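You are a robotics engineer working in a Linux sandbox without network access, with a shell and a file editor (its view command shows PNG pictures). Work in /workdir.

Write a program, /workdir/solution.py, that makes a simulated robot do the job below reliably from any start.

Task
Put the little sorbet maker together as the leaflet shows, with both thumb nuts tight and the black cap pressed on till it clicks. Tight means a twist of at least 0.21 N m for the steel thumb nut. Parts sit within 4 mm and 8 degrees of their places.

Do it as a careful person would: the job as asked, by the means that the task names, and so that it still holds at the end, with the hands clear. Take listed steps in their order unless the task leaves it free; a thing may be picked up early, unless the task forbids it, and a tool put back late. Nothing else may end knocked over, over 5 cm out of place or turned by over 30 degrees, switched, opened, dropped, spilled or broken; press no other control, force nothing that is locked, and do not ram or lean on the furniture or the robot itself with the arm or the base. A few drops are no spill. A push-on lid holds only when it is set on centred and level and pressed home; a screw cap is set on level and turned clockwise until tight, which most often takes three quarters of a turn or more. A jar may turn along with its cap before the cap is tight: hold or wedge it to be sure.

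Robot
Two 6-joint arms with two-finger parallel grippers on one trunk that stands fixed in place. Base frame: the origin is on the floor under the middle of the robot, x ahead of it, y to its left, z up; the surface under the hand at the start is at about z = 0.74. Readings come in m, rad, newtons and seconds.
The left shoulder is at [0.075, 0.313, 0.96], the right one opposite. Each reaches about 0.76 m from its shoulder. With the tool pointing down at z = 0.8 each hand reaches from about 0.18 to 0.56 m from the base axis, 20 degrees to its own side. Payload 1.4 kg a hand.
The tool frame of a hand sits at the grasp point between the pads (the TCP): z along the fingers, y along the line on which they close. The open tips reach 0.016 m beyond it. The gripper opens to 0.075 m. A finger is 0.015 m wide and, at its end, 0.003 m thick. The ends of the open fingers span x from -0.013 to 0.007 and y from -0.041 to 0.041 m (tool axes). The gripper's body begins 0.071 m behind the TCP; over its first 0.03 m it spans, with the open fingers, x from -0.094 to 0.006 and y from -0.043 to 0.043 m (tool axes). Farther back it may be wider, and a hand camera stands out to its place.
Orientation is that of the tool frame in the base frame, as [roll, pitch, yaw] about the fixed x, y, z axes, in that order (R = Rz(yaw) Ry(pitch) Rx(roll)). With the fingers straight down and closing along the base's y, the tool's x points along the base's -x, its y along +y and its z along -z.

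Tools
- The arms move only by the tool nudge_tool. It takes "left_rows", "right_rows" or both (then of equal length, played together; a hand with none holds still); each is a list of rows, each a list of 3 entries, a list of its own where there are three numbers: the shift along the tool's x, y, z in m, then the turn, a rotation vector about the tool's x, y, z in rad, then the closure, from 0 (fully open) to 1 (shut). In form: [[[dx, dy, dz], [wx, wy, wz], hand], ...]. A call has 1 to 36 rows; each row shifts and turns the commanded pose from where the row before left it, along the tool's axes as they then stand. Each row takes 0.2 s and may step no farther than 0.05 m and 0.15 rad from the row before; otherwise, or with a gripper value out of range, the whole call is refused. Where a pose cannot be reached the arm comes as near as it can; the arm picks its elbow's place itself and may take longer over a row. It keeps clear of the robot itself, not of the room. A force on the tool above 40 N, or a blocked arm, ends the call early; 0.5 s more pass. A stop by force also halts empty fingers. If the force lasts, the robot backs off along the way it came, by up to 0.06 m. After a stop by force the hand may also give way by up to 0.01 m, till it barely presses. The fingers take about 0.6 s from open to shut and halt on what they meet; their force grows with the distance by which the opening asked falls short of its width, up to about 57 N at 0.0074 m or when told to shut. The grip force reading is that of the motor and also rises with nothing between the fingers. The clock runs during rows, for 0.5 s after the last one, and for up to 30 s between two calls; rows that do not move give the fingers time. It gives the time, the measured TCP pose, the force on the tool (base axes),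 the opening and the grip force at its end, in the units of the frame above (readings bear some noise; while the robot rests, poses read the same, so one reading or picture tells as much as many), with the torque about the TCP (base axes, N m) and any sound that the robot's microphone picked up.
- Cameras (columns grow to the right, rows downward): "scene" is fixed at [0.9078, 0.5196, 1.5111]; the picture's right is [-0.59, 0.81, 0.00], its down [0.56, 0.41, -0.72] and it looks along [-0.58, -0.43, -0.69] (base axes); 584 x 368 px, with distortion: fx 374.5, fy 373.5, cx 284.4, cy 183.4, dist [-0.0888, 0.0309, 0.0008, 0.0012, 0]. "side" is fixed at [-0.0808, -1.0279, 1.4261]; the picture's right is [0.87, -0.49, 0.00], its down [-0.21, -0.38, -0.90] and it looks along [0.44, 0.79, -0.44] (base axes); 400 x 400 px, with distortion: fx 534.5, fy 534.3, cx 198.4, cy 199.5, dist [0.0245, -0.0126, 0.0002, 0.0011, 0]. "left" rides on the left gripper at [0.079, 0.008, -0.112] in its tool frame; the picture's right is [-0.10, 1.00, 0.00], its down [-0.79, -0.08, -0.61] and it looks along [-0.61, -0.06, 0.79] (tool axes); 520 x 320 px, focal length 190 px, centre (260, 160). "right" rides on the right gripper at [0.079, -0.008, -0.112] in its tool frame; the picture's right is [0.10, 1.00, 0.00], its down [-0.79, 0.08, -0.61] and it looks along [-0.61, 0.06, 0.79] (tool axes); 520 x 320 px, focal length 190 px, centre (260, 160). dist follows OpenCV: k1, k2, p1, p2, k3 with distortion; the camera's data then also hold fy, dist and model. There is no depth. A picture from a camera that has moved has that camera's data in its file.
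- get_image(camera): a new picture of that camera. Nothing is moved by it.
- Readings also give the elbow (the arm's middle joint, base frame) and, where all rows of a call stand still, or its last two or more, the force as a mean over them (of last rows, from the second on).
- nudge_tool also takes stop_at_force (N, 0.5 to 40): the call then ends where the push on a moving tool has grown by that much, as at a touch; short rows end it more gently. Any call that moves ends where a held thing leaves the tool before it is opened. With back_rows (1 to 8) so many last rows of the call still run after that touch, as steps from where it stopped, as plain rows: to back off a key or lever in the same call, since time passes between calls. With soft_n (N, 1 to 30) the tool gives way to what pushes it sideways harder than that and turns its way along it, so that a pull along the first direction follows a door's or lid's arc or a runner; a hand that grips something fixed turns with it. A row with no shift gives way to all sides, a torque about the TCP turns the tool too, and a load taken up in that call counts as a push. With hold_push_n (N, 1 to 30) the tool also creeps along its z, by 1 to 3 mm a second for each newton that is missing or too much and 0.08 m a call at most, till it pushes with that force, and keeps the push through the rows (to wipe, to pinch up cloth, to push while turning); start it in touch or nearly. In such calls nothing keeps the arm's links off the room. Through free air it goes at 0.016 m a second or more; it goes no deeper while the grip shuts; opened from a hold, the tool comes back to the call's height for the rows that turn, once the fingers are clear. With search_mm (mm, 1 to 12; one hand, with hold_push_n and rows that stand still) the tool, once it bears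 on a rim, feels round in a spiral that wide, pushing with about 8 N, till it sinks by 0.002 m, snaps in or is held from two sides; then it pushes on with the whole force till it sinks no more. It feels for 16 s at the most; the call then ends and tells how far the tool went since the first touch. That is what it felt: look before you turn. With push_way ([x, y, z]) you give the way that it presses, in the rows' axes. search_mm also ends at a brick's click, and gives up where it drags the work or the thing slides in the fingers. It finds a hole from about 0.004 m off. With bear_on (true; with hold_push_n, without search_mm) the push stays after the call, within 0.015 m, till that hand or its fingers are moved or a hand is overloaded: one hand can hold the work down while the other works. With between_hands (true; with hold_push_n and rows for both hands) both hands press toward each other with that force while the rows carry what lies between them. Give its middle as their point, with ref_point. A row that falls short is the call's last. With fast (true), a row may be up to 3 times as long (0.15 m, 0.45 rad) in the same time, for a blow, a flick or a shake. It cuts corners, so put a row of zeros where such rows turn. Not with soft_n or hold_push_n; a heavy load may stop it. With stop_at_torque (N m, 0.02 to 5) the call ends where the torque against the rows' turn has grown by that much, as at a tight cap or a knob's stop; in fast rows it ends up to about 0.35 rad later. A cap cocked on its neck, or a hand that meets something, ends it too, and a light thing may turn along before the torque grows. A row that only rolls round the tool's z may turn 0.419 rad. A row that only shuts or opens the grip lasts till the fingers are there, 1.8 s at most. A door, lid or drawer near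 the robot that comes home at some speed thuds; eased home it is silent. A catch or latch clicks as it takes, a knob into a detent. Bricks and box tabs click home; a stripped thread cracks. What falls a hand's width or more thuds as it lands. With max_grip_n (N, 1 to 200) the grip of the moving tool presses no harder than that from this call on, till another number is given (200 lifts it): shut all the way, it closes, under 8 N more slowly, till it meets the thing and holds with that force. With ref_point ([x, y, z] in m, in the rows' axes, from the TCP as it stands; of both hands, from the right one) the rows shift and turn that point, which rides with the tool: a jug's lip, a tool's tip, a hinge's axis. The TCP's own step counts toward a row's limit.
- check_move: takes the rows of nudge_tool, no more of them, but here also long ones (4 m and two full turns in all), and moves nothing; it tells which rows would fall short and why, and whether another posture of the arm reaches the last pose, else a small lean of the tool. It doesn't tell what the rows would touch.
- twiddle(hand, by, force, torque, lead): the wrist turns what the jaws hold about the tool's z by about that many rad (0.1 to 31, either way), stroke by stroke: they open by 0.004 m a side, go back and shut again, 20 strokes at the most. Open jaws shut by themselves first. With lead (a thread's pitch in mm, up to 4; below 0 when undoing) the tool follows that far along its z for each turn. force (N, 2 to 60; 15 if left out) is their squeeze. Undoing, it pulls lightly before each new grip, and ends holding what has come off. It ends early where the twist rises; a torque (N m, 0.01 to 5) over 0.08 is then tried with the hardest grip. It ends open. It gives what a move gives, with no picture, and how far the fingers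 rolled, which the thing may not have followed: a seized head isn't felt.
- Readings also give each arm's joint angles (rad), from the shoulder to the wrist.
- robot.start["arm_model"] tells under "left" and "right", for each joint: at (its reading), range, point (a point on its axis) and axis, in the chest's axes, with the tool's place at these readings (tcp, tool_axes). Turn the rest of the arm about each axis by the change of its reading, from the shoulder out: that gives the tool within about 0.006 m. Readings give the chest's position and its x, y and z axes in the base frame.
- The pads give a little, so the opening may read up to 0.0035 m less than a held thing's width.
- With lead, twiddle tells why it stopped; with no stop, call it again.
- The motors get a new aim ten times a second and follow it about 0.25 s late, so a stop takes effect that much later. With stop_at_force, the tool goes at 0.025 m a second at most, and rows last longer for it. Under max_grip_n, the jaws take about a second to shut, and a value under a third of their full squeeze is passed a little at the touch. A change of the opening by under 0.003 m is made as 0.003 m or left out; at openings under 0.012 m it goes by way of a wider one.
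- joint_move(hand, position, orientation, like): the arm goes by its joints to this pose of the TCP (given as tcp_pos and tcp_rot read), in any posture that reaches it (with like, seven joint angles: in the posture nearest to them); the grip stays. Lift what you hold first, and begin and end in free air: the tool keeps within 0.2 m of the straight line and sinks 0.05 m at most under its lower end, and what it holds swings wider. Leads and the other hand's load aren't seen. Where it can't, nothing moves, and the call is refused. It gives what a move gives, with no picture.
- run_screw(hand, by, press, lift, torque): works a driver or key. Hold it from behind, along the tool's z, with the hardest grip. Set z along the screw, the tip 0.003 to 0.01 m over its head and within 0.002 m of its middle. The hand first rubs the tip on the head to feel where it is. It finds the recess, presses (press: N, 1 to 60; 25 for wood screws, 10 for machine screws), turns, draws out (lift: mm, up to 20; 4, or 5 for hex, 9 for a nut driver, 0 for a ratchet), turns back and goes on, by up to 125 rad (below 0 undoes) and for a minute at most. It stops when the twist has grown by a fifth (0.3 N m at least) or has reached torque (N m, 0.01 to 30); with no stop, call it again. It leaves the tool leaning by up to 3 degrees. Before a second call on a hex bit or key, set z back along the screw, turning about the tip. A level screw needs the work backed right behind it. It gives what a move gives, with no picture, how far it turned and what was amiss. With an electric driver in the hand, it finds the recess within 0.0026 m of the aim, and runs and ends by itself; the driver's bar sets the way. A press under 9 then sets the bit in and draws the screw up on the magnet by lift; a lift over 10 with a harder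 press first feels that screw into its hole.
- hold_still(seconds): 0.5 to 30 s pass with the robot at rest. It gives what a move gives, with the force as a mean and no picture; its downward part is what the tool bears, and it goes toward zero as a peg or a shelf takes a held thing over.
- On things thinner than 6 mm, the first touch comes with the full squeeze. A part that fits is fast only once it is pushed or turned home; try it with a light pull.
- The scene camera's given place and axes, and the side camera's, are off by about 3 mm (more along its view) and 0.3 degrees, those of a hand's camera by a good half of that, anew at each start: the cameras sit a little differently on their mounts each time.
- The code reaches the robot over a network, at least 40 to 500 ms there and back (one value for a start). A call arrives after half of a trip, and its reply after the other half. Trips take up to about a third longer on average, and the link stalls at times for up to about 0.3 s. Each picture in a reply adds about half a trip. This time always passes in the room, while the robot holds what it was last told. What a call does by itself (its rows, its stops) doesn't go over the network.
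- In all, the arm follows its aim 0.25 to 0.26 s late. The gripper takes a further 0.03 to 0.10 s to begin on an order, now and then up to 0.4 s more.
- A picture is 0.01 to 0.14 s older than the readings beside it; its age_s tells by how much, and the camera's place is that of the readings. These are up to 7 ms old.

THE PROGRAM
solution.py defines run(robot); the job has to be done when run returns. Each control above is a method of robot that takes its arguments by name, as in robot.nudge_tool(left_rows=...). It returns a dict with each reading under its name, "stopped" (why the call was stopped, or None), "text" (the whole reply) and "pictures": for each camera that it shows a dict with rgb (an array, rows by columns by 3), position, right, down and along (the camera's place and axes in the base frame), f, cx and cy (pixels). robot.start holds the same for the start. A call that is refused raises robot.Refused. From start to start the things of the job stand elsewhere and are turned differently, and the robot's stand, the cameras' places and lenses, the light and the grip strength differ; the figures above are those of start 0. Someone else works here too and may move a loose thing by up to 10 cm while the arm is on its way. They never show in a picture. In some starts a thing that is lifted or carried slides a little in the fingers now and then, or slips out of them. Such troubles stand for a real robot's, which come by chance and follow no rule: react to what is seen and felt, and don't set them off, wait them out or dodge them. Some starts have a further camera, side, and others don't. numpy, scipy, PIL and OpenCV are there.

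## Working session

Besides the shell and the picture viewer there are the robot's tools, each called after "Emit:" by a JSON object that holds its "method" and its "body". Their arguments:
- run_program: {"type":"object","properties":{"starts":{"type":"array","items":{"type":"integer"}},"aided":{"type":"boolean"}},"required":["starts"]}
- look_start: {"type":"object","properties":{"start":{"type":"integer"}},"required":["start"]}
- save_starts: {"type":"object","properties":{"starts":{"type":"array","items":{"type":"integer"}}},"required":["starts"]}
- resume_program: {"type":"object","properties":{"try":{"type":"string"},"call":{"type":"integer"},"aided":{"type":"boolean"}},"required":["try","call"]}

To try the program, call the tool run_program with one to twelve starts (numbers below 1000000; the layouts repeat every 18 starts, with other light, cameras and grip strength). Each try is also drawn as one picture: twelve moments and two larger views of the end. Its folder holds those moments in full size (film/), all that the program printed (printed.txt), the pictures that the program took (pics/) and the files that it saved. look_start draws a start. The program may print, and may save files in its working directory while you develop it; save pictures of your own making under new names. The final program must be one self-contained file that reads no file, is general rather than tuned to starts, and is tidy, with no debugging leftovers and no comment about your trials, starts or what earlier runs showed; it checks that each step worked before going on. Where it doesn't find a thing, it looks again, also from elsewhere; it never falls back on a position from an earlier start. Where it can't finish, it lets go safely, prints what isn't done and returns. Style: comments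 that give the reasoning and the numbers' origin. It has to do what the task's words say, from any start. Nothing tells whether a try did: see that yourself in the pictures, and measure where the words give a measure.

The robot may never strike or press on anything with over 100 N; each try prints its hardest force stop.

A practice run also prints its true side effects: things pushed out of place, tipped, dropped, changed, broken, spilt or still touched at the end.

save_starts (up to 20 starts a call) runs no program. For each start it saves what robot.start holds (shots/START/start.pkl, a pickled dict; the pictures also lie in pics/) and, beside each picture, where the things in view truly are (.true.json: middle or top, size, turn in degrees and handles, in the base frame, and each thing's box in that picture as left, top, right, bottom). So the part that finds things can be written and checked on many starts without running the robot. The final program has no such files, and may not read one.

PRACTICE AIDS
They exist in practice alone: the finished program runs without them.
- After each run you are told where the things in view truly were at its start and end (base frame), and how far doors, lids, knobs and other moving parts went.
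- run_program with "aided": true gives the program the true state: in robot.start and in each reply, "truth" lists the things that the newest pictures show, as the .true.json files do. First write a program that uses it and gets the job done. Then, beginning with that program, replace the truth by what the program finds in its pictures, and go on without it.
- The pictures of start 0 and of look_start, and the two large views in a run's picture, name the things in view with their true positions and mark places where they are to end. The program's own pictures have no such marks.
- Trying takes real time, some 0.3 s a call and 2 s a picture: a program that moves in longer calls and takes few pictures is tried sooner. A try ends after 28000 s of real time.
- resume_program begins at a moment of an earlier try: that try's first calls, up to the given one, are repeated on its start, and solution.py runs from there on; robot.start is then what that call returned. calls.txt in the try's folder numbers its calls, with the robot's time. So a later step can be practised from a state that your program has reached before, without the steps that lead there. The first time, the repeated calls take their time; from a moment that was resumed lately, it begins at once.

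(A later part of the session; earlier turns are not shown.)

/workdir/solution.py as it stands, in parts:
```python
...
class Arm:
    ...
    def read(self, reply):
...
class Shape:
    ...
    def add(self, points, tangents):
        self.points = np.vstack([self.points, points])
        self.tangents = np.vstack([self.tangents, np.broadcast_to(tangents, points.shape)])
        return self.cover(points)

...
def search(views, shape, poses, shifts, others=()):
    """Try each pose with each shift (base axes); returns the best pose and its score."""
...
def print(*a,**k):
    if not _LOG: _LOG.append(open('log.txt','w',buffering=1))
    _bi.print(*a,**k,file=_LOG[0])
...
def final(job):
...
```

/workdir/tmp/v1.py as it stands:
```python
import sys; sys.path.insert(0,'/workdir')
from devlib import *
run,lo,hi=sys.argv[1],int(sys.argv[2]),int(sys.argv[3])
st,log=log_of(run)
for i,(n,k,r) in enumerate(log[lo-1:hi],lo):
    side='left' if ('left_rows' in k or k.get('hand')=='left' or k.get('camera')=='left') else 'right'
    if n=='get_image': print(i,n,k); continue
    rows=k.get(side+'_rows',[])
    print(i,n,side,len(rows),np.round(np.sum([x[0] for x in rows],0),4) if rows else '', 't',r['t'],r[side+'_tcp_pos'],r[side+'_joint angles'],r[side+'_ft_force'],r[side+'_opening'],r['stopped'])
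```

```bash
cd /workdir && cat src/j_scene.py
```

```text
# ----------------------------------------------------------------------------
# The scene: moving about in it, looking at it and keeping track of its things.
# ----------------------------------------------------------------------------
# Postures of the left arm (the right one mirrors them). The survey's were picked so that their pictures cover
# the table and together pin down the arm's errors; the hand stays above everything that can stand there.
MIRROR = {"left": np.ones(6), "right": np.array([-1, 1, 1, 1, -1, -1])}
PARK = np.array([0.95, -0.15, 0.1, 1.2, 0.0, 0.0])
SURVEY = np.array([[-0.05, 0.08, 0.03, 1.38, -0.26, 0.05], [-0.44, 0.17, 0.22, 1.28, 0.86, 0.44],
                   [-0.60, 0.31, 0.04, 1.35, 0.68, 1.42], [-0.55, 0.59, -0.57, 0.98, -0.44, 1.59],
                   [-0.27, -0.47, 0.69, 0.72, 0.39, 1.47], [-0.24, -0.79, 0.28, 1.32, -0.11, 1.43],
                   [-0.18, -0.59, 0.72, 0.73, -0.01, -0.35], [-0.86, 0.73, -0.97, 1.37, 0.21, 0.02],
                   [-0.81, 0.50, -0.44, 1.25, 0.03, -0.63], [-0.76, 0.32, -0.21, 1.28, -0.11, -1.09],
                   [-0.30, -0.14, 0.82, -0.17, -0.79, -1.19], [0.82, 0.38, -0.07, 1.38, -0.67, -1.46]])
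# Before anything is found: as high as the tallest part, and as the leaflets beyond x = 0.52 m.
UNSEEN = Body(Shape("unseen").slab((180, 900), (-800, 800), (700, 945)).slab((520, 900), (-800, 800), (700, 1010)),
              np.eye(4))


# The part of the table on which things may lie (x, y).
AREA = np.array([0.19, -0.6]), np.array([0.66, 0.6])
# A part that seems to lean by less than this (degrees) stands upright; small parts' fits are the least sure.
LEAST_LEAN = {PAIL: 5, CAN: 5, DASHER: 5, LID: 5, BRIDGE: 2, NUT: 8, CAP: 10}


def misfit(body):
    """Whether no more of a body's edges were found than fit by chance: few of a large one's, more of a small one's."""
    return body.score < (0.33 if body.shape in TALL else 0.42)


def arm_as_body(arm):
    """What an arm hides from the other hand's camera."""
    frames, cube = arm.frames, grid([1, 1, 1], 1)
    shape = Shape("arm").slab((-82, -6), (-36, 36), (-210, -105)).slab((-6, 108), (-24, 24), (-146, -96))
    for corners in gripper_corners(arm.opening):
        shape.block((corners[:, None] + 1.5 * MM * cube).reshape(-1, 3))
    joints = np.vstack([frames[2:5, :3, 3], apply(frames[4], WRIST_MOTOR[1])])
    for link in itertools.pairwise(apply(inv(frames[6]), joints)):
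        shape.block((np.array(link)[:, None] + 0.033 * cube).reshape(-1, 3))
    return Body(shape, frames[6])


def set_upright(body):
    if tilt(body.pose) < LEAST_LEAN.get(body.shape, 0) * DEG:
        middle = shift(body.shape.middle)
        body.pose = upright((body.pose @ middle)[:3, 3], heading(body.pose)) @ inv(middle)


def slab(centre, reach, top):
    """A square of the table's space in which something may stand."""
    return Body(Shape("slab").slab(*[(-reach / MM, reach / MM)] * 2, (0, top / MM)), shift(*centre[:2], 0))


def top_of(bodies):
    return max(apply(body.pose, body.shape.hull)[:, 2].max() for body in bodies)


def align(view, body, others, reach=0.012):
    """The shift across the line of sight that puts body's edges on those in the picture."""
    sight = unit(apply(body.pose, body.shape.middle) - view.camera[:3, 3])
    right = unit(np.cross(view.camera[:3, 1], sight))
    pose, _ = search([view], body.shape, [body.pose], grid([reach] * 2, 0.7 * MM) @ [right, np.cross(sight, right)], others)
    return pose[:3, 3] - body.position


def register(view, bodies, others=()):
    """Correct a camera's pose by bodies whose places are known; far from the survey's postures it is some mm off."""
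    shown = [visible_edges(view, body, [*bodies, *others])[3].sum() for body in bodies]
    if max(shown) > 60:
        view.set_camera(shift(-align(view, bodies[np.argmax(shown)], [*bodies, *others])) @ view.camera)
    fixed = [Body(body.shape, body.pose, [1e-5] * 6) for body in bodies]
    view.spread = LOOSE_VIEW
    view.set_camera(*fit([view], fixed, others, (4, 3, 2, 1.5, 1), trust=0.1))


class Scene:
    def __init__(self, robot):
        self.robot = robot
        self.arms = [Arm(robot, side) for side in SHOULDER]
        self.rng = np.random.default_rng(0)
        self.things = []
        self.assembled = []         # the pail and what is in it or on it
        self.hazards = [UNSEEN]     # where something may stand that has not been found
        self.last_view = {}
        self.alarms = []            # for each time that a thing was missed: the camera's place and the thing's

    def other(self, arm):
        return self.arms[arm is self.arms[0]]

    def part(self, shape):
        return next(body for body in self.things if body.shape is shape)

    def but(self, *bodies):
        """All other things, with the held ones where the hands now have them."""
        for arm in self.arms:
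            if arm.held:
                arm.held.pose = arm.pose @ arm.grip
        return [body for body in self.things if body not in bodies]

    def room(self, arm, opening=None, without=(), postures=None):
        """The space for arm with the fingers at opening, while the other arm stays or takes these postures."""
        other = self.other(arm)
        centres, radii = arm_balls(joint_frames(other.side, np.array(postures or [other.q])), hand_balls(other.opening))
        big = radii > 0.01
        return Room(arm, self.but(arm.held, *without) + self.hazards, arm.opening if opening is None else opening,
                    apply(arm.grip, arm.held.shape.skin()) if arm.held and arm.held not in without else None,
                    (centres[:, big].reshape(-1, 3), np.tile(radii[big], len(centres))))

    def full_room(self, arm, opening, without):
        """The space that arm will have once the other one is parked."""
        return self.room(arm, opening, without, [PARK * MIRROR[self.other(arm).side]])

    def ceiling(self):
        """The height of the tallest thing that stands loose."""
        return top_of(self.but(self.part(BENCH), *(arm.held for arm in self.arms)))

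    def overhead(self, arm, q):
        """Postures over q in which the hand and its load are above all loose things, the least changed first."""
        room, frames = self.room(arm), arm.true_frames(q, 0.0)
        across = frames[1, :3, 1]
        changes = sorted(itertools.product(range(-5, 6), range(3)), key=lambda change: np.hypot(*change))
        hands = np.array([moved(frames[6], np.r_[0.06 * back * np.cross(EZ, across), 10 * DEG * lean * across])
                          for lean, back in changes])
        lowest = (apply(hands, room.hand[:, :3])[..., 2] - room.hand[:, 3]).min(1)
        hands[:, 2, 3] += np.maximum(self.ceiling() + 0.02 - lowest, 0)
        postures = arm.solve(hands)
        postures = postures[joint_room(postures) > 0.05]
        return postures[room.gap(postures) > 0.012]

    def go(self, arm, *stops):
        """Go through postures by clear ways; between the inner ones, above all loose things."""
        corners = [arm.goal]
        for k, q in enumerate(stops):
            room = self.room(arm)
            if 0 < k < len(stops) - 1:
                room.bodies.append(slab([0.98, 0], 0.8, self.ceiling()))
            if np.abs(q - corners[-1]).max() > 0.002:
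                corners += room.route(corners[-1], q, self.rng)
        stopped = arm.glide(corners[1:])
        if stopped or np.abs(arm.goal - arm.q).max() > 0.08:
            arm.relax()
            raise Trouble(f"the {arm.side} arm did not get where it was sent ({stopped})")
        arm.learn()

    def travel(self, arm, q):
        """Go up, across and down to q, as someone may have moved a thing into any lower way."""
        self.go(arm, *([*self.overhead(arm, end), end][0] for end in (arm.goal, q)), q)

    def park(self, arm):
        """Take an arm out of the way; with a part in it, the hand stays over the table."""
        q = PARK * MIRROR[arm.side]
        if arm.held:
            q[0] *= 0.1
            q = [*self.overhead(arm, q), q][0]
        if np.abs(arm.goal - q).max() > 0.01:
            self.travel(arm, q)
            arm.resync()

    def look(self, arm):
        view = self.last_view[arm] = View(arm, self.robot.get_image(camera=arm.side)["pictures"][arm.side])
        view.blockers = [arm_as_body(self.other(arm))]
        arm.q = view.q
        return view

    def imagine(self, arm, q):
        """The view that the arm's camera would have in a posture; it has no picture."""
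        view = copy.copy(self.last_view[arm])
        view.q, view.colour, view.spread = q, None, VIEW_SPREAD
        view.place(np.zeros(6))
        return view

    def lookouts(self, arm, centre, room, count, farthest=0.36):
        """Views that the arm's camera could have of centre, from postures drawn at random."""
        # The wrist is bent no farther than in the survey, where the calibration holds.
        q = self.rng.uniform([-1.5, -1.0, -1.0, -0.4, -1.0, -1.7], [1.5, 1.3, 1.2, 1.42, 1.0, 1.7], (30000, 6))
        x, y, z = apply(inv(forward(arm.side, q) @ arm.mount()), centre[None])[:, 0].T
        # The gripper covers the picture's lower middle.
        q = q[(z > 0.13) & (z < farthest) & (np.abs(x) < 0.6 * z) & (y < -0.1 * z) & (y > -0.6 * z)][:500]
        views, blockers = [self.imagine(arm, posture) for posture in q[room.gap(q) > 0.02][:count]], [arm_as_body(self.other(arm))]
        for view in views:
            view.blockers = blockers
        return views

    def shift_with(self, body, pose):
        """Give body a new pose; the pail takes all that is in it along."""
        body.pose = pose
        for each in self.assembled:
            if each.base is body:
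                each.pose = pose @ each.expected

    def sighted(self, views, body):
        """Fit a thing anew to close views, if they show enough of it."""
        others, eye = self.but(body), views[-1].camera[:3, 3]
        shown = sum(visible_edges(view, body, others)[3].sum() for view in views)
        pose, _ = search(views, body.shape, [body.pose], grid([0.01, 0.01, 0], 0.5 * MM), others)
        lean = 0.004 if tilt(body.pose) < 0.02 else 0.04
        new = Body(body.shape, pose, [0.003, 0.003, 0.001, lean, lean, 0.08])
        fit(views, [new], others, trust=0.2)
        print('  sighted', body.shape.name, fmt(difference(new.pose, body.pose)), round(new.score, 2), round(new.seen))  #dbg
        record(views, [new], others)  #dbg
        if min(shown, new.seen) < 12 + 150 * body.shape.size:
            return
        if not misfit(new):
            set_upright(new)
            # Glare on the cap's dome can pass for its outline, 4 mm off; on its pin it is known better than that.
            if not (body.shape is CAP and body.base and new.score < 0.55):
                self.shift_with(body, new.pose)
        # If it was missed from here before and then found in the same place, it is this view that is poor.
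        elif not any(norm(eye - old) < 0.08 and norm(body.position - place) < 0.005 for old, place in self.alarms):
            self.alarms.append((eye, body.position))
            body.lost = True
            raise Trouble(f"the {body.shape.name} is not where it was")

    def approach(self, arm, q, body):
        """Look down from over q, to see that body and the tall things near it are still where they were."""
        options, shown = [*self.overhead(arm, q), q][:20], []
        for posture in options:
            view = self.imagine(arm, posture)
            view.blockers = [Body(arm.held.shape, view.tool @ arm.grip)] if arm.held else []
            shown.append(visible_edges(view, body, self.but(body, arm.held))[3].sum())
        self.travel(arm, options[np.argmax(shown >= 0.6 * np.max(shown))])
        view = self.look(arm)
        self.sighted([view], body)
        for thing in self.but(body, arm.held, *self.assembled[1:]):
            if thing.shape in TALL and norm(thing.position - body.position) < 0.3:
                self.sighted([view], thing)
        return view

    def look_over(self, low, high, count, views, known):
        """Take count more pictures of a part of the table, each of what the others have shown least."""
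        middle = np.r_[(low + high) / 2, TABLE + 0.012]
        cells = middle + grid(np.r_[(high - low) / 2, 0], max(0.02, (high - low).max() / 30))

        def shown(view):
            away = view.camera[:3, 3] - cells
            return in_sight(view, cells, known) * np.sqrt(np.abs(unit(away)[:, 2])) * np.minimum(0.18 / norm(away), 1) ** 2

        for arm in self.arms:
            self.park(arm)
        taken, sight = [], 0.08 + sum(shown(view) for view in views) + np.zeros(len(cells))
        options = [view for arm in self.arms if not arm.held for centre in cells[self.rng.choice(len(cells), 4)]
                   for view in self.lookouts(arm, centre, self.room(arm), 20)]
        gains = [shown(view) for view in options]
        for _ in range(min(count, len(options))):
            # Pictures from nearly the same place add little.
            fresh = [min([1] + [norm(view.camera[:3, 3] - old.camera[:3, 3]) / 0.12 for old in taken]) for view in options]
            k = np.argmax(np.log1p(gains / sight).sum(1) * fresh)
            sight += gains[k]
            taken.append(options[k])
        for arm in self.arms:
            for view in sorted((view for view in taken if view.arm is arm), key=lambda view: view.q[5]):
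                self.park(self.other(arm))
                self.travel(arm, view.q)
                views.append(self.look(arm))
                register(views[-1], known)

    def locate(self, body):
        """Find a thing anew: where it was, then round there, then all over the table."""
        group, shape = self.assembled if body.shape is PAIL else [body], body.shape
        others, centre, views = self.but(*group, *(arm.held for arm in self.arms)), body.position[:2], []
        known = [other for other in others if not other.lost]
        # What is in the pail hides some of its edges.
        sure = SURE[shape] * (0.85 if len(group) > 1 else 1)

        def seek(middle, reach, count, guess):
            low, high = np.clip([middle - reach, middle + reach], *AREA)
            self.look_over(low, high, count, views, known)
            best = refine(views, shape, guess, others, 0.012, 0.15)
            best.score *= min(1, 0.3 + tinted(views, best))
            if best.score < sure + DOUBT:
                elsewhere = find(Plan(views, *np.clip([low - 0.1, high + 0.1], *AREA)), shape, others)
                best = max(best, elsewhere, key=lambda each: each.score)
            print('  locate', shape.name, reach, fmt(difference(best.pose, body.pose)), round(tilt(best.pose) / DEG), best.score)  #dbg
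            record(views, [best], others)  #dbg
            return best

        # Till it is found, the arms keep above all places that it may have been moved to.
        self.hazards = [slab(centre, 0.1 + norm((shape.high - shape.low)[:2]) / 2, min(top_of(group), TABLE + 0.02 + shape.size))]
        try:
            # The more of the table has been seen, the less sure a find needs to be.
            for reach, count, share in ((0.02, 3, 1), (0.13, 4, 0.95), (0.2, 5, 0.9), (1.0, 12, 0.9), (1.0, 12, 0.8)):
                found = seek(centre, reach, count, body.pose)
                if 0.75 * sure < found.score < sure + DOUBT:
                    found = seek(apply(found.pose, shape.middle)[:2], 0.02, 3, found.pose)
                if found.score > share * sure:
                    if shape in (CAN, CAP) and tilt(found.pose) > 45 * DEG:
                        self.look_over(*(apply(found.pose, shape.middle)[:2] + [[-0.02], [0.02]]), 4, views, known)
                        found.pose = either_way(views, found, others)
                    set_upright(found)
                    twins = found.pose @ symmetries(shape)
                    self.shift_with(body, min(twins, key=lambda T: norm(difference(T, body.pose)[3:])))
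                    body.lost = False
                    return
        finally:
            self.hazards = []
        raise DeadEnd(f"the {shape.name} is nowhere to be seen")

    def survey(self):
        """Calibrate the arms and find the bench and all the parts."""
        for arm in self.arms:
            if arm.pose[2, 3] < 0.99:
                arm.follow(arm.straight(shift(0, 0, 1.0 - arm.pose[2, 3]) @ arm.target))
            self.go(arm, PARK * MIRROR[arm.side])
            arm.resync()
        views = []
        for arm in self.arms:
            for q in SURVEY:
                self.go(arm, q * MIRROR[arm.side])
                views.append(self.look(arm))
            self.go(arm, PARK * MIRROR[arm.side])
        tracks = calibrate(self.arms, views)
        plan, found = Plan(views, *AREA), []
        for shape in (BENCH, PAIL, CAN, LID, DASHER):
            found.append(find(plan, shape, found))
        level(self.arms, views, tracks, [body for body in found if body.score > 0.8 * SURE[body.shape]])
        self.things, self.hazards, self.assembled = found, [], [found[1]]
        plan = Plan(views, *AREA)
        for shape in (BRIDGE, CRANK, CAP, NUT, NUT):
            self.things.append(find(plan, shape, self.things))
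        for body in self.things:
            set_upright(body)
            print(body.shape.name, body.position.round(4), round(heading(body.pose) / DEG), round(tilt(body.pose) / DEG), round(body.score, 2))  #dbg
            body.lost = body.score < SURE[body.shape] and body.shape is not BENCH
        # What cannot be found now may show once the tall parts are out of the way.
        for body in self.things:
            with contextlib.suppress(Trouble, DeadEnd):
                if body.lost:
                    self.locate(body)
```

```bash
cd /workdir && cat src/h_find.py; sed -n 1,40p runs/042_start159/log.txt | cut -c1-200; python3 tmp/v1.py 042_start159 1 185 | grep -v nudge | cut -c1-110 | head -150
```

```text
# ----------------------------------------------------------------------------
# Finding a part anywhere on the table.
# ----------------------------------------------------------------------------
def resting(shape, step, leans, floors):
    """Poses in all headings (step in degrees), for each lean (pitch, roll) and floor (mm over the table)."""
    poses = []
    for pitch, roll in leans:
        lean = spin(1, pitch * DEG) @ spin(0, roll * DEG)
        lean = shift(-apply(lean, shape.middle)) @ lean
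        folds = (shape.folds or 360) if pitch == roll == 0 else 1
        poses += [upright([0, 0, TABLE + floor * MM - apply(lean, shape.hull)[:, 2].min()], yaw * DEG) @ lean
                  for floor in floors for yaw in np.arange(0, 360 / folds, step)]
    return poses


def likely_poses(shape):
    """The usual poses of a shape, then the rarer ones. Small parts may lie on the board (8 mm) or lean on a rib."""
    if shape is BENCH:
        return [[upright([0, 0, TABLE], yaw * DEG) @ shift(-BOARD.middle * [1, 1, 0]) for yaw in range(-3, 4)]]
    if shape is PAIL:
        return [resting(shape, 3, [(0, 0)], [0])]
    if shape is BRIDGE:
        return [resting(shape, 2, [(0, 0)], [0, 8, 20]) + resting(shape, 2, [(0, 22)], [8]),
                resting(shape, 2, [(0, 22), (3, 0), (0, 90)], [0, 12])]
    if shape is CRANK:
        return [resting(shape, 5, [(8, 0), (16, 0)], [0, 8]) + resting(shape, 5, [(0.1, 0)], [8]), resting(shape, 5, [(0, 88), (0, -88), (-40, 180)], [0, 8])]
    if shape in (NUT, CAP):
        return [resting(shape, 12, [(0, 0)], [0, 8]), resting(shape, 18, [(60, 0), (90, 0), (180, 0)], [-1, 7])]
    # The dasher lies on one or two of its blades; an overturned lid stands on its hub or leans on its rim too.
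    fallen = {CAN: [(0, 90), (0, 180)], DASHER: [(roll, 90) for roll in (0, 35, 45, 55, 90, -35, -45, -55)],
              LID: [(0, 180), (0, 153)]}[shape]
    return [resting(shape, 6, [(0, 0)], [0]), resting(shape, 3, fallen, [0, 4])]


def merit(views, body, others):
    """How well a fitted body explains the pictures; one that floats or is sunk in the table is no find."""
    floor = apply(body.pose, body.shape.hull)[:, 2].min() - TABLE
    if body.shape in (BENCH, PAIL, CAN, LID, DASHER):
        floor /= 5      # these are found before the table's height is known well
    highest = 0.022 if body.shape in (BRIDGE, CRANK) else 0.011
    misplaced = max(-0.003 - floor, floor - highest, 0) / 0.004
    tint = tinted(best_views(views, body, others, 7), body)
    return body.score * min(1, 0.3 + tint) * np.exp(-misplaced ** 2)


# The merit that is midway between what a shape gets on its own part and on anything else on the table.
# A find that is less than DOUBT above it is not yet taken for granted.
SURE = {BENCH: 0.48, PAIL: 0.5, CAN: 0.46, DASHER: 0.5, LID: 0.65, BRIDGE: 0.68, CRANK: 0.55, NUT: 0.61, CAP: 0.58}
DOUBT = 0.04


def turned_over(views, shape, place, others):
    """The likeliest few poses of a small part near a place, of all the ways in which it can lie or lean there."""
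    leans = [(tip, 0) for tip in range(0, 181, 30)] + [(0, tip) for tip in (30, 60, 90, 120)] * (shape is NUT)
    poses = shift(*apply(place, shape.middle)[:2], 0) @ resting(shape, 20, leans, [4])
    views, shifts = best_views(views, Body(shape, place), others, 6), grid([0.012, 0.012, 0.007], MM)
    found = sorted((search(views, shape, [pose], shifts, others) for pose in poses), key=lambda each: -each[1])
    return [pose for pose, _ in found[:4]]


def either_way(views, body, others):
    """The body's pose or that turned end for end, whichever fits better; round parts look much alike both ways."""
    middle = shift(body.shape.middle)
    bodies = [refine(views, body.shape, pose, others, 0.008, 0.15)
              for pose in (body.pose, body.pose @ middle @ spin(0, np.pi) @ inv(middle))]
    return max(bodies, key=lambda each: each.score).pose


def find(plan, shape, others):
    """The body of this shape that the plan's pictures show best, with its merit as its score."""
    def tried(pose, turn=0.0):
        body = refine(plan.views, shape, pose, others, turn=turn)
        body.score = merit(plan.views, body, others) * has_room(shape, body.pose, others)
        return body

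    def candidates():
        """Batches of bodies, from the usual and cheap to try to the rare and costly."""
        places = []
        for poses in likely_poses(shape):
            places.append(plan.scan(BOARD if shape is BENCH else shape, poses, others, 2 if shape is PAIL else 6))
            found = sorted(map(tried, places[-1]), key=lambda body: -body.score)
            yield found
            if shape not in (BENCH, PAIL):
                yield [tried(body.pose, 0.2) for body in found[:2]]
        # The plan shows well where a small part lies, but not how.
        middles = []
        for place in itertools.chain(*zip(*places)) if shape in (NUT, CAP) else ():
            if all(norm(apply(place, shape.middle) - old) > 0.008 for old in middles):
                middles.append(apply(place, shape.middle))
                yield map(tried, turned_over(plan.views, shape, place, others))

    best = Body(shape, shift(0, 0, -1))
    for found in candidates():
        best = max([best, *found], key=lambda body: body.score)
        if best.score > SURE[shape] + DOUBT:
            break
    return best
bench [0.6247 0.2768 0.7402] 0 0 0.64
pail [0.4868 0.0119 0.7393] 78 0 0.71
can [ 0.588  -0.1858  0.7399] -3 0 0.54
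lid [ 0.4447 -0.215   0.7404] 1 0 0.77
dasher [ 0.5773 -0.3225  0.74  ] 149 0 0.63
bridge [0.5706 0.2725 0.7554] 98 4 0.86
crank [0.3957 0.2889 0.7417] -92 9 0.7
cap [0.4436 0.2473 0.7406] 0 0 0.85
nut [0.3927 0.1719 0.7402] 42 0 0.72
nut [0.3715 0.261  0.7478] 81 68 0.45
  locate nut 0.02 [30.5, -54.6, 4.1, 335.7, -639.6, 558.1] 30 0.49845411616822016
[0]  locate nut 0.02 [-59.8, -79.6, 9.0, 130.6, 2044.5, -2252.8] 90 0.3361622788352389
[1]  locate nut 0.13 [-114.6, -138.5, 4.3, -515.2, -1446.1, 1357.4] 60 0.5456971929088188
[2]  locate nut 0.02 [-118.3, -243.6, 5.0, -1536.7, -82.8, 251.2] 90 0.4000805805367352
[3]  locate nut 0.2 [-122.8, -164.6, 2.2, -130.0, -200.7, -674.0] 55 0.3882008613127695
[4]  locate nut 1.0 [213.9, -582.6, 14.9, -1468.5, -393.4, 575.2] 89 0.49693585972299326
[5]  locate nut 0.02 [205.5, -613.5, 9.8, -752.3, -1109.8, 882.6] 55 0.5012971564694452
[6]  locate nut 1.0 [264.4, -315.5, -7.4, -881.2, -898.0, -1237.7] 2 0.7050973868058146
[7]== checkpoint survey call 182 t 738.7 real 1649
can right 0.3 width 2.0 pitch 30 30 sweep 0 t 738.7
  sighted can [0.1, -0.2, -0.3, -1.3, 1.2, 0.2] 0.77 184
[8]  sighted pail [0.5, -0.8, -0.2, -3.1, -0.7, -0.0] 0.77 183
[9]  sighted dasher [-2.0, 2.4, -0.1, -0.1, -0.2, -32.8] 0.64 16
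[10]  sighted can [-0.1, -0.1, 0.0, -1.6, 0.1, 0.1] 0.77 243
[11]  sighted can [-0.1, -0.1, -0.1, -1.8, 1.4, 0.3] 0.78 427
[12]   arrive [-0.1, -1.5, 0.1, 1.2, 2.0, -1.1] [-3.4, -1.0, 0.6, 2.0, 2.6, -1.1] [-0.5, 1.7, -2.6, 2.1, 1.2, -0.5]
  at pick [0.3, -0.1, -0.3] [-0.3, 0.1, 0.3, 1.1, 2.0, 0.9]
  closed [0.6, -0.0, -0.8, 3.2, 5.2, 2.7] 0.0044 52.6
  lifted [-0.2, 0.1, -4.8, -3.3, 5.7, 1.9] 0.0044 [-0.6, -1.0, -5.5]
  sighted pail [0.6, 0.8, -0.1, -0.1, -0.4, 0.5] 0.62 60
[13]  observer options 60 [ 0.01  0.78  0.1   1.15 -0.95 -1.4 ] [-55.7, 176.3, 228.3] 1.0
  sighted pail [1.1, 0.4, 0.3, -0.2, -0.7, 0.0] 0.77 79
[14]  reconsider [1.1, 0.5, 1.3, -6.2, -10.5, -0.1] 0.55 [3.4, 3.7, 0.7, -6.9, -15.8, -0.2] 0.59 247
  measured can [1.0, 0.5, 1.3, -6.1, -10.4, -0.1] 0.53 241 [1.3, -0.0, 171.6, -16.0, -7.3, -519.4] 
  measured pail [0.4, 0.7, -0.6, -0.7, -0.3, 0.3] 0.64 607 ([488.6, 12.5, 738.8], 0.7, [0.5, 0.6, -0.6, -3.7, -6.3, -1.5]) 
[15]  reconsider [1.0, 0.3, 0.1, -2.5, -4.2, -0.0] 0.58 [2.3, 2.2, -0.6, -5.2, -11.9, -0.2] 0.64 247
  measured can [0.3, 0.2, -0.1, -1.7, -0.6, -0.0] 0.55 238 [1.3, -0.2, 171.7, -17.3, -5.9, -520.4] 
  measured pail [0.2, 0.2, -0.2, 0.1, -0.1, 1.0] 0.64 606 ([488.8, 12.7, 738.6], 0.7, [0.5, 0.6, -0.6, -3.7, -6.3, -1.5]) 
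[16]  reconsider [1.2, 0.1, 0.2, -8.7, -10.2, -0.1] 0.69 [1.9, 1.4, -0.4, -6.1, -12.3, -0.2] 0.68 245
  measured can [0.4, 0.0, -0.0, -4.0, -3.3, -0.1] 0.56 238 [1.2, -0.5, 171.8, -22.0, -3.7, -521.4] 
2 joint_move left 0  t 4.2 [0.2228, 0.5274, 1.0552] [-0.953, -0.152, 0.0, 1.676, 1.199, 1.564, -0.002] [2.5, 0
4 joint_move right 0  t 7.8 [0.223, -0.5281, 1.0556] [-0.953, -0.147, 0.0, 1.669, 1.203, 1.567, 0.0] [2.8, -1.
6 get_image {'camera': 'left'}
8 get_image {'camera': 'left'}
10 get_image {'camera': 'left'}
12 get_image {'camera': 'left'}
14 get_image {'camera': 'left'}
16 get_image {'camera': 'left'}
18 get_image {'camera': 'left'}
20 get_image {'camera': 'left'}
22 get_image {'camera': 'left'}
24 get_image {'camera': 'left'}
26 get_image {'camera': 'left'}
28 get_image {'camera': 'left'}
31 get_image {'camera': 'right'}
33 get_image {'camera': 'right'}
35 get_image {'camera': 'right'}
37 get_image {'camera': 'right'}
39 get_image {'camera': 'right'}
41 get_image {'camera': 'right'}
43 get_image {'camera': 'right'}
45 get_image {'camera': 'right'}
47 get_image {'camera': 'right'}
49 get_image {'camera': 'right'}
51 get_image {'camera': 'right'}
53 get_image {'camera': 'right'}
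56 get_image {'camera': 'left'}
58 get_image {'camera': 'left'}
60 get_image {'camera': 'left'}
62 joint_move left 0  t 186.2 [0.223, 0.5291, 1.0554] [-0.949, -0.143, 0.0, 1.665, 1.204, 1.576, 0.002] [-0.5,
64 get_image {'camera': 'left'}
66 get_image {'camera': 'left'}
68 get_image {'camera': 'left'}
70 joint_move left 0  t 239.5 [0.2212, 0.528, 1.0556] [-0.953, -0.154, 0.0, 1.676, 1.201, 1.576, 0.0] [3.0, 1.
72 get_image {'camera': 'left'}
74 get_image {'camera': 'left'}
76 get_image {'camera': 'left'}
78 joint_move left 0  t 264.1 [0.2212, 0.5274, 1.0584] [-0.955, -0.157, 0.0, 1.669, 1.206, 1.569, -0.002] [-0.
81 get_image {'camera': 'right'}
84 joint_move right 0  t 304.5 [0.2237, -0.5284, 1.0556] [-0.953, -0.154, 0.0, 1.677, 1.192, 1.564, 0.002] [2.
86 get_image {'camera': 'left'}
89 get_image {'camera': 'left'}
92 get_image {'camera': 'left'}
95 joint_move left 0  t 364.0 [0.2225, 0.5285, 1.0591] [-0.953, -0.155, 0.0, 1.665, 1.201, 1.569, -0.007] [-0.
97 get_image {'camera': 'left'}
99 get_image {'camera': 'left'}
101 get_image {'camera': 'left'}
103 get_image {'camera': 'left'}
105 joint_move left 0  t 395.8 [0.221, 0.5279, 1.0564] [-0.951, -0.154, 0.0, 1.672, 1.203, 1.58, 0.0] [0.4, 1.
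108 get_image {'camera': 'right'}
111 joint_move right 0  t 444.3 [0.2217, -0.5271, 1.0554] [-0.951, -0.154, 0.0, 1.674, 1.203, 1.571, 0.0] [2.1
114 get_image {'camera': 'left'}
116 get_image {'camera': 'left'}
119 get_image {'camera': 'left'}
122 get_image {'camera': 'left'}
125 joint_move left 0  t 492.0 [0.2218, 0.5272, 1.0554] [-0.953, -0.15, 0.0, 1.672, 1.204, 1.567, -0.003] [0.7
127 get_image {'camera': 'right'}
129 get_image {'camera': 'right'}
131 get_image {'camera': 'right'}
133 get_image {'camera': 'right'}
136 get_image {'camera': 'right'}
138 get_image {'camera': 'right'}
140 get_image {'camera': 'right'}
142 get_image {'camera': 'right'}
144 joint_move right 0  t 583.0 [0.2231, -0.5279, 1.0561] [-0.951, -0.15, 0.0, 1.67, 1.201, 1.571, 0.005] [0.5
146 get_image {'camera': 'right'}
148 get_image {'camera': 'right'}
150 get_image {'camera': 'right'}
152 joint_move right 0  t 642.8 [0.2225, -0.5279, 1.0561] [-0.953, -0.15, 0.0, 1.67, 1.201, 1.569, 0.0] [1.4, 
154 get_image {'camera': 'left'}
157 get_image {'camera': 'left'}
160 joint_move left 0  t 670.1 [0.2236, 0.5283, 1.056] [-0.949, -0.152, 0.0, 1.674, 1.196, 1.571, -0.002] [1.9
162 get_image {'camera': 'right'}
164 get_image {'camera': 'right'}
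166 get_image {'camera': 'right'}
168 get_image {'camera': 'right'}
170 get_image {'camera': 'right'}
173 get_image {'camera': 'right'}
175 get_image {'camera': 'right'}
177 get_image {'camera': 'right'}
180 get_image {'camera': 'right'}
182 get_image {'camera': 'right'}
184 get_image {'camera': 'right'}
```

```bash
cd /workdir && cat > final.sh <<'EOF'
#!/bin/bash
# final.sh : clean solution.py
cat src/*.py | grep -v '#dbg' > solution.py; python3 -m py_compile solution.py; wc solution.py
EOF
chmod +x final.sh && ./final.sh && cat > tmp/lint.py <<'EOF'
import ast, collections, builtins, re, symtable
src=open('solution.py').read(); t=ast.parse(src)
loads=collections.Counter(); attrs=collections.Counter(); stores_attr=set()
for n in ast.walk(t):
    if isinstance(n,ast.Name) and isinstance(n.ctx,ast.Load): loads[n.id]+=1
    if isinstance(n,ast.Attribute):
        if isinstance(n.ctx,ast.Load): attrs[n.attr]+=1
        else: stores_attr.add(n.attr)
top=set()
for n in t.body:
    if isinstance(n,(ast.FunctionDef,ast.ClassDef)): top.add(n.name)
    elif isinstance(n,(ast.Import,ast.ImportFrom)): top|={(a.asname or a.name).split('.')[0] for a in n.names}
    else: top|={m.id for m in ast.walk(n) if isinstance(m,ast.Name) and isinstance(m.ctx,ast.Store)}
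print('unused top',[n for n in top if not loads[n]])
print('unused methods',[(c.name,f.name) for c in t.body if isinstance(c,ast.ClassDef) for f in c.body if isinstance(f,ast.FunctionDef) and not attrs[f.name] and not f.name.startswith('__')])
print('unused attrs',[a for a in stores_attr if not attrs[a]])
for f in ast.walk(t):
    if isinstance(f,ast.FunctionDef):
        st={m.id for m in ast.walk(f) if isinstance(m,ast.Name) and isinstance(m.ctx,ast.Store)}|{a.arg for a in f.args.args}
        ld={m.id for m in ast.walk(f) if isinstance(m,ast.Name) and isinstance(m.ctx,ast.Load)}
        u=st-ld-{'_','self'}
        if u: print('unused local',f.name,u)
def walk(s):
    for x in s.get_symbols():
        if x.is_global() and x.is_referenced() and x.get_name() not in top and not hasattr(builtins,x.get_name()): print('undefined',s.get_name(),x.get_name())
    for c in s.get_children(): walk(c)
walk(symtable.symtable(src,'s','exec'))
print('long lines',sum(len(l)>130 for l in src.splitlines()),max(map(len,src.splitlines())))
for i,l in enumerate(src.splitlines(),1):
    if re.search(r'print\(|open\(|truth|trial|debug|TODO|\bstart \d|layout|earlier run|practice',l): print(i,l.strip()[:140])
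print('triple blank',len(re.findall(r'\n\n\n\n',src)))
EOF
python3 tmp/lint.py
```

```text
  2676  18540 141559 solution.py
unused top ['run']
unused methods []
unused attrs []
unused local search {'score'}
unused local measure {'cameras'}
long lines 5 158
2674 print(f"Stopped: {reason}. Not done: {'; '.join(step.text for step in undone)}.")
triple blank 0
```

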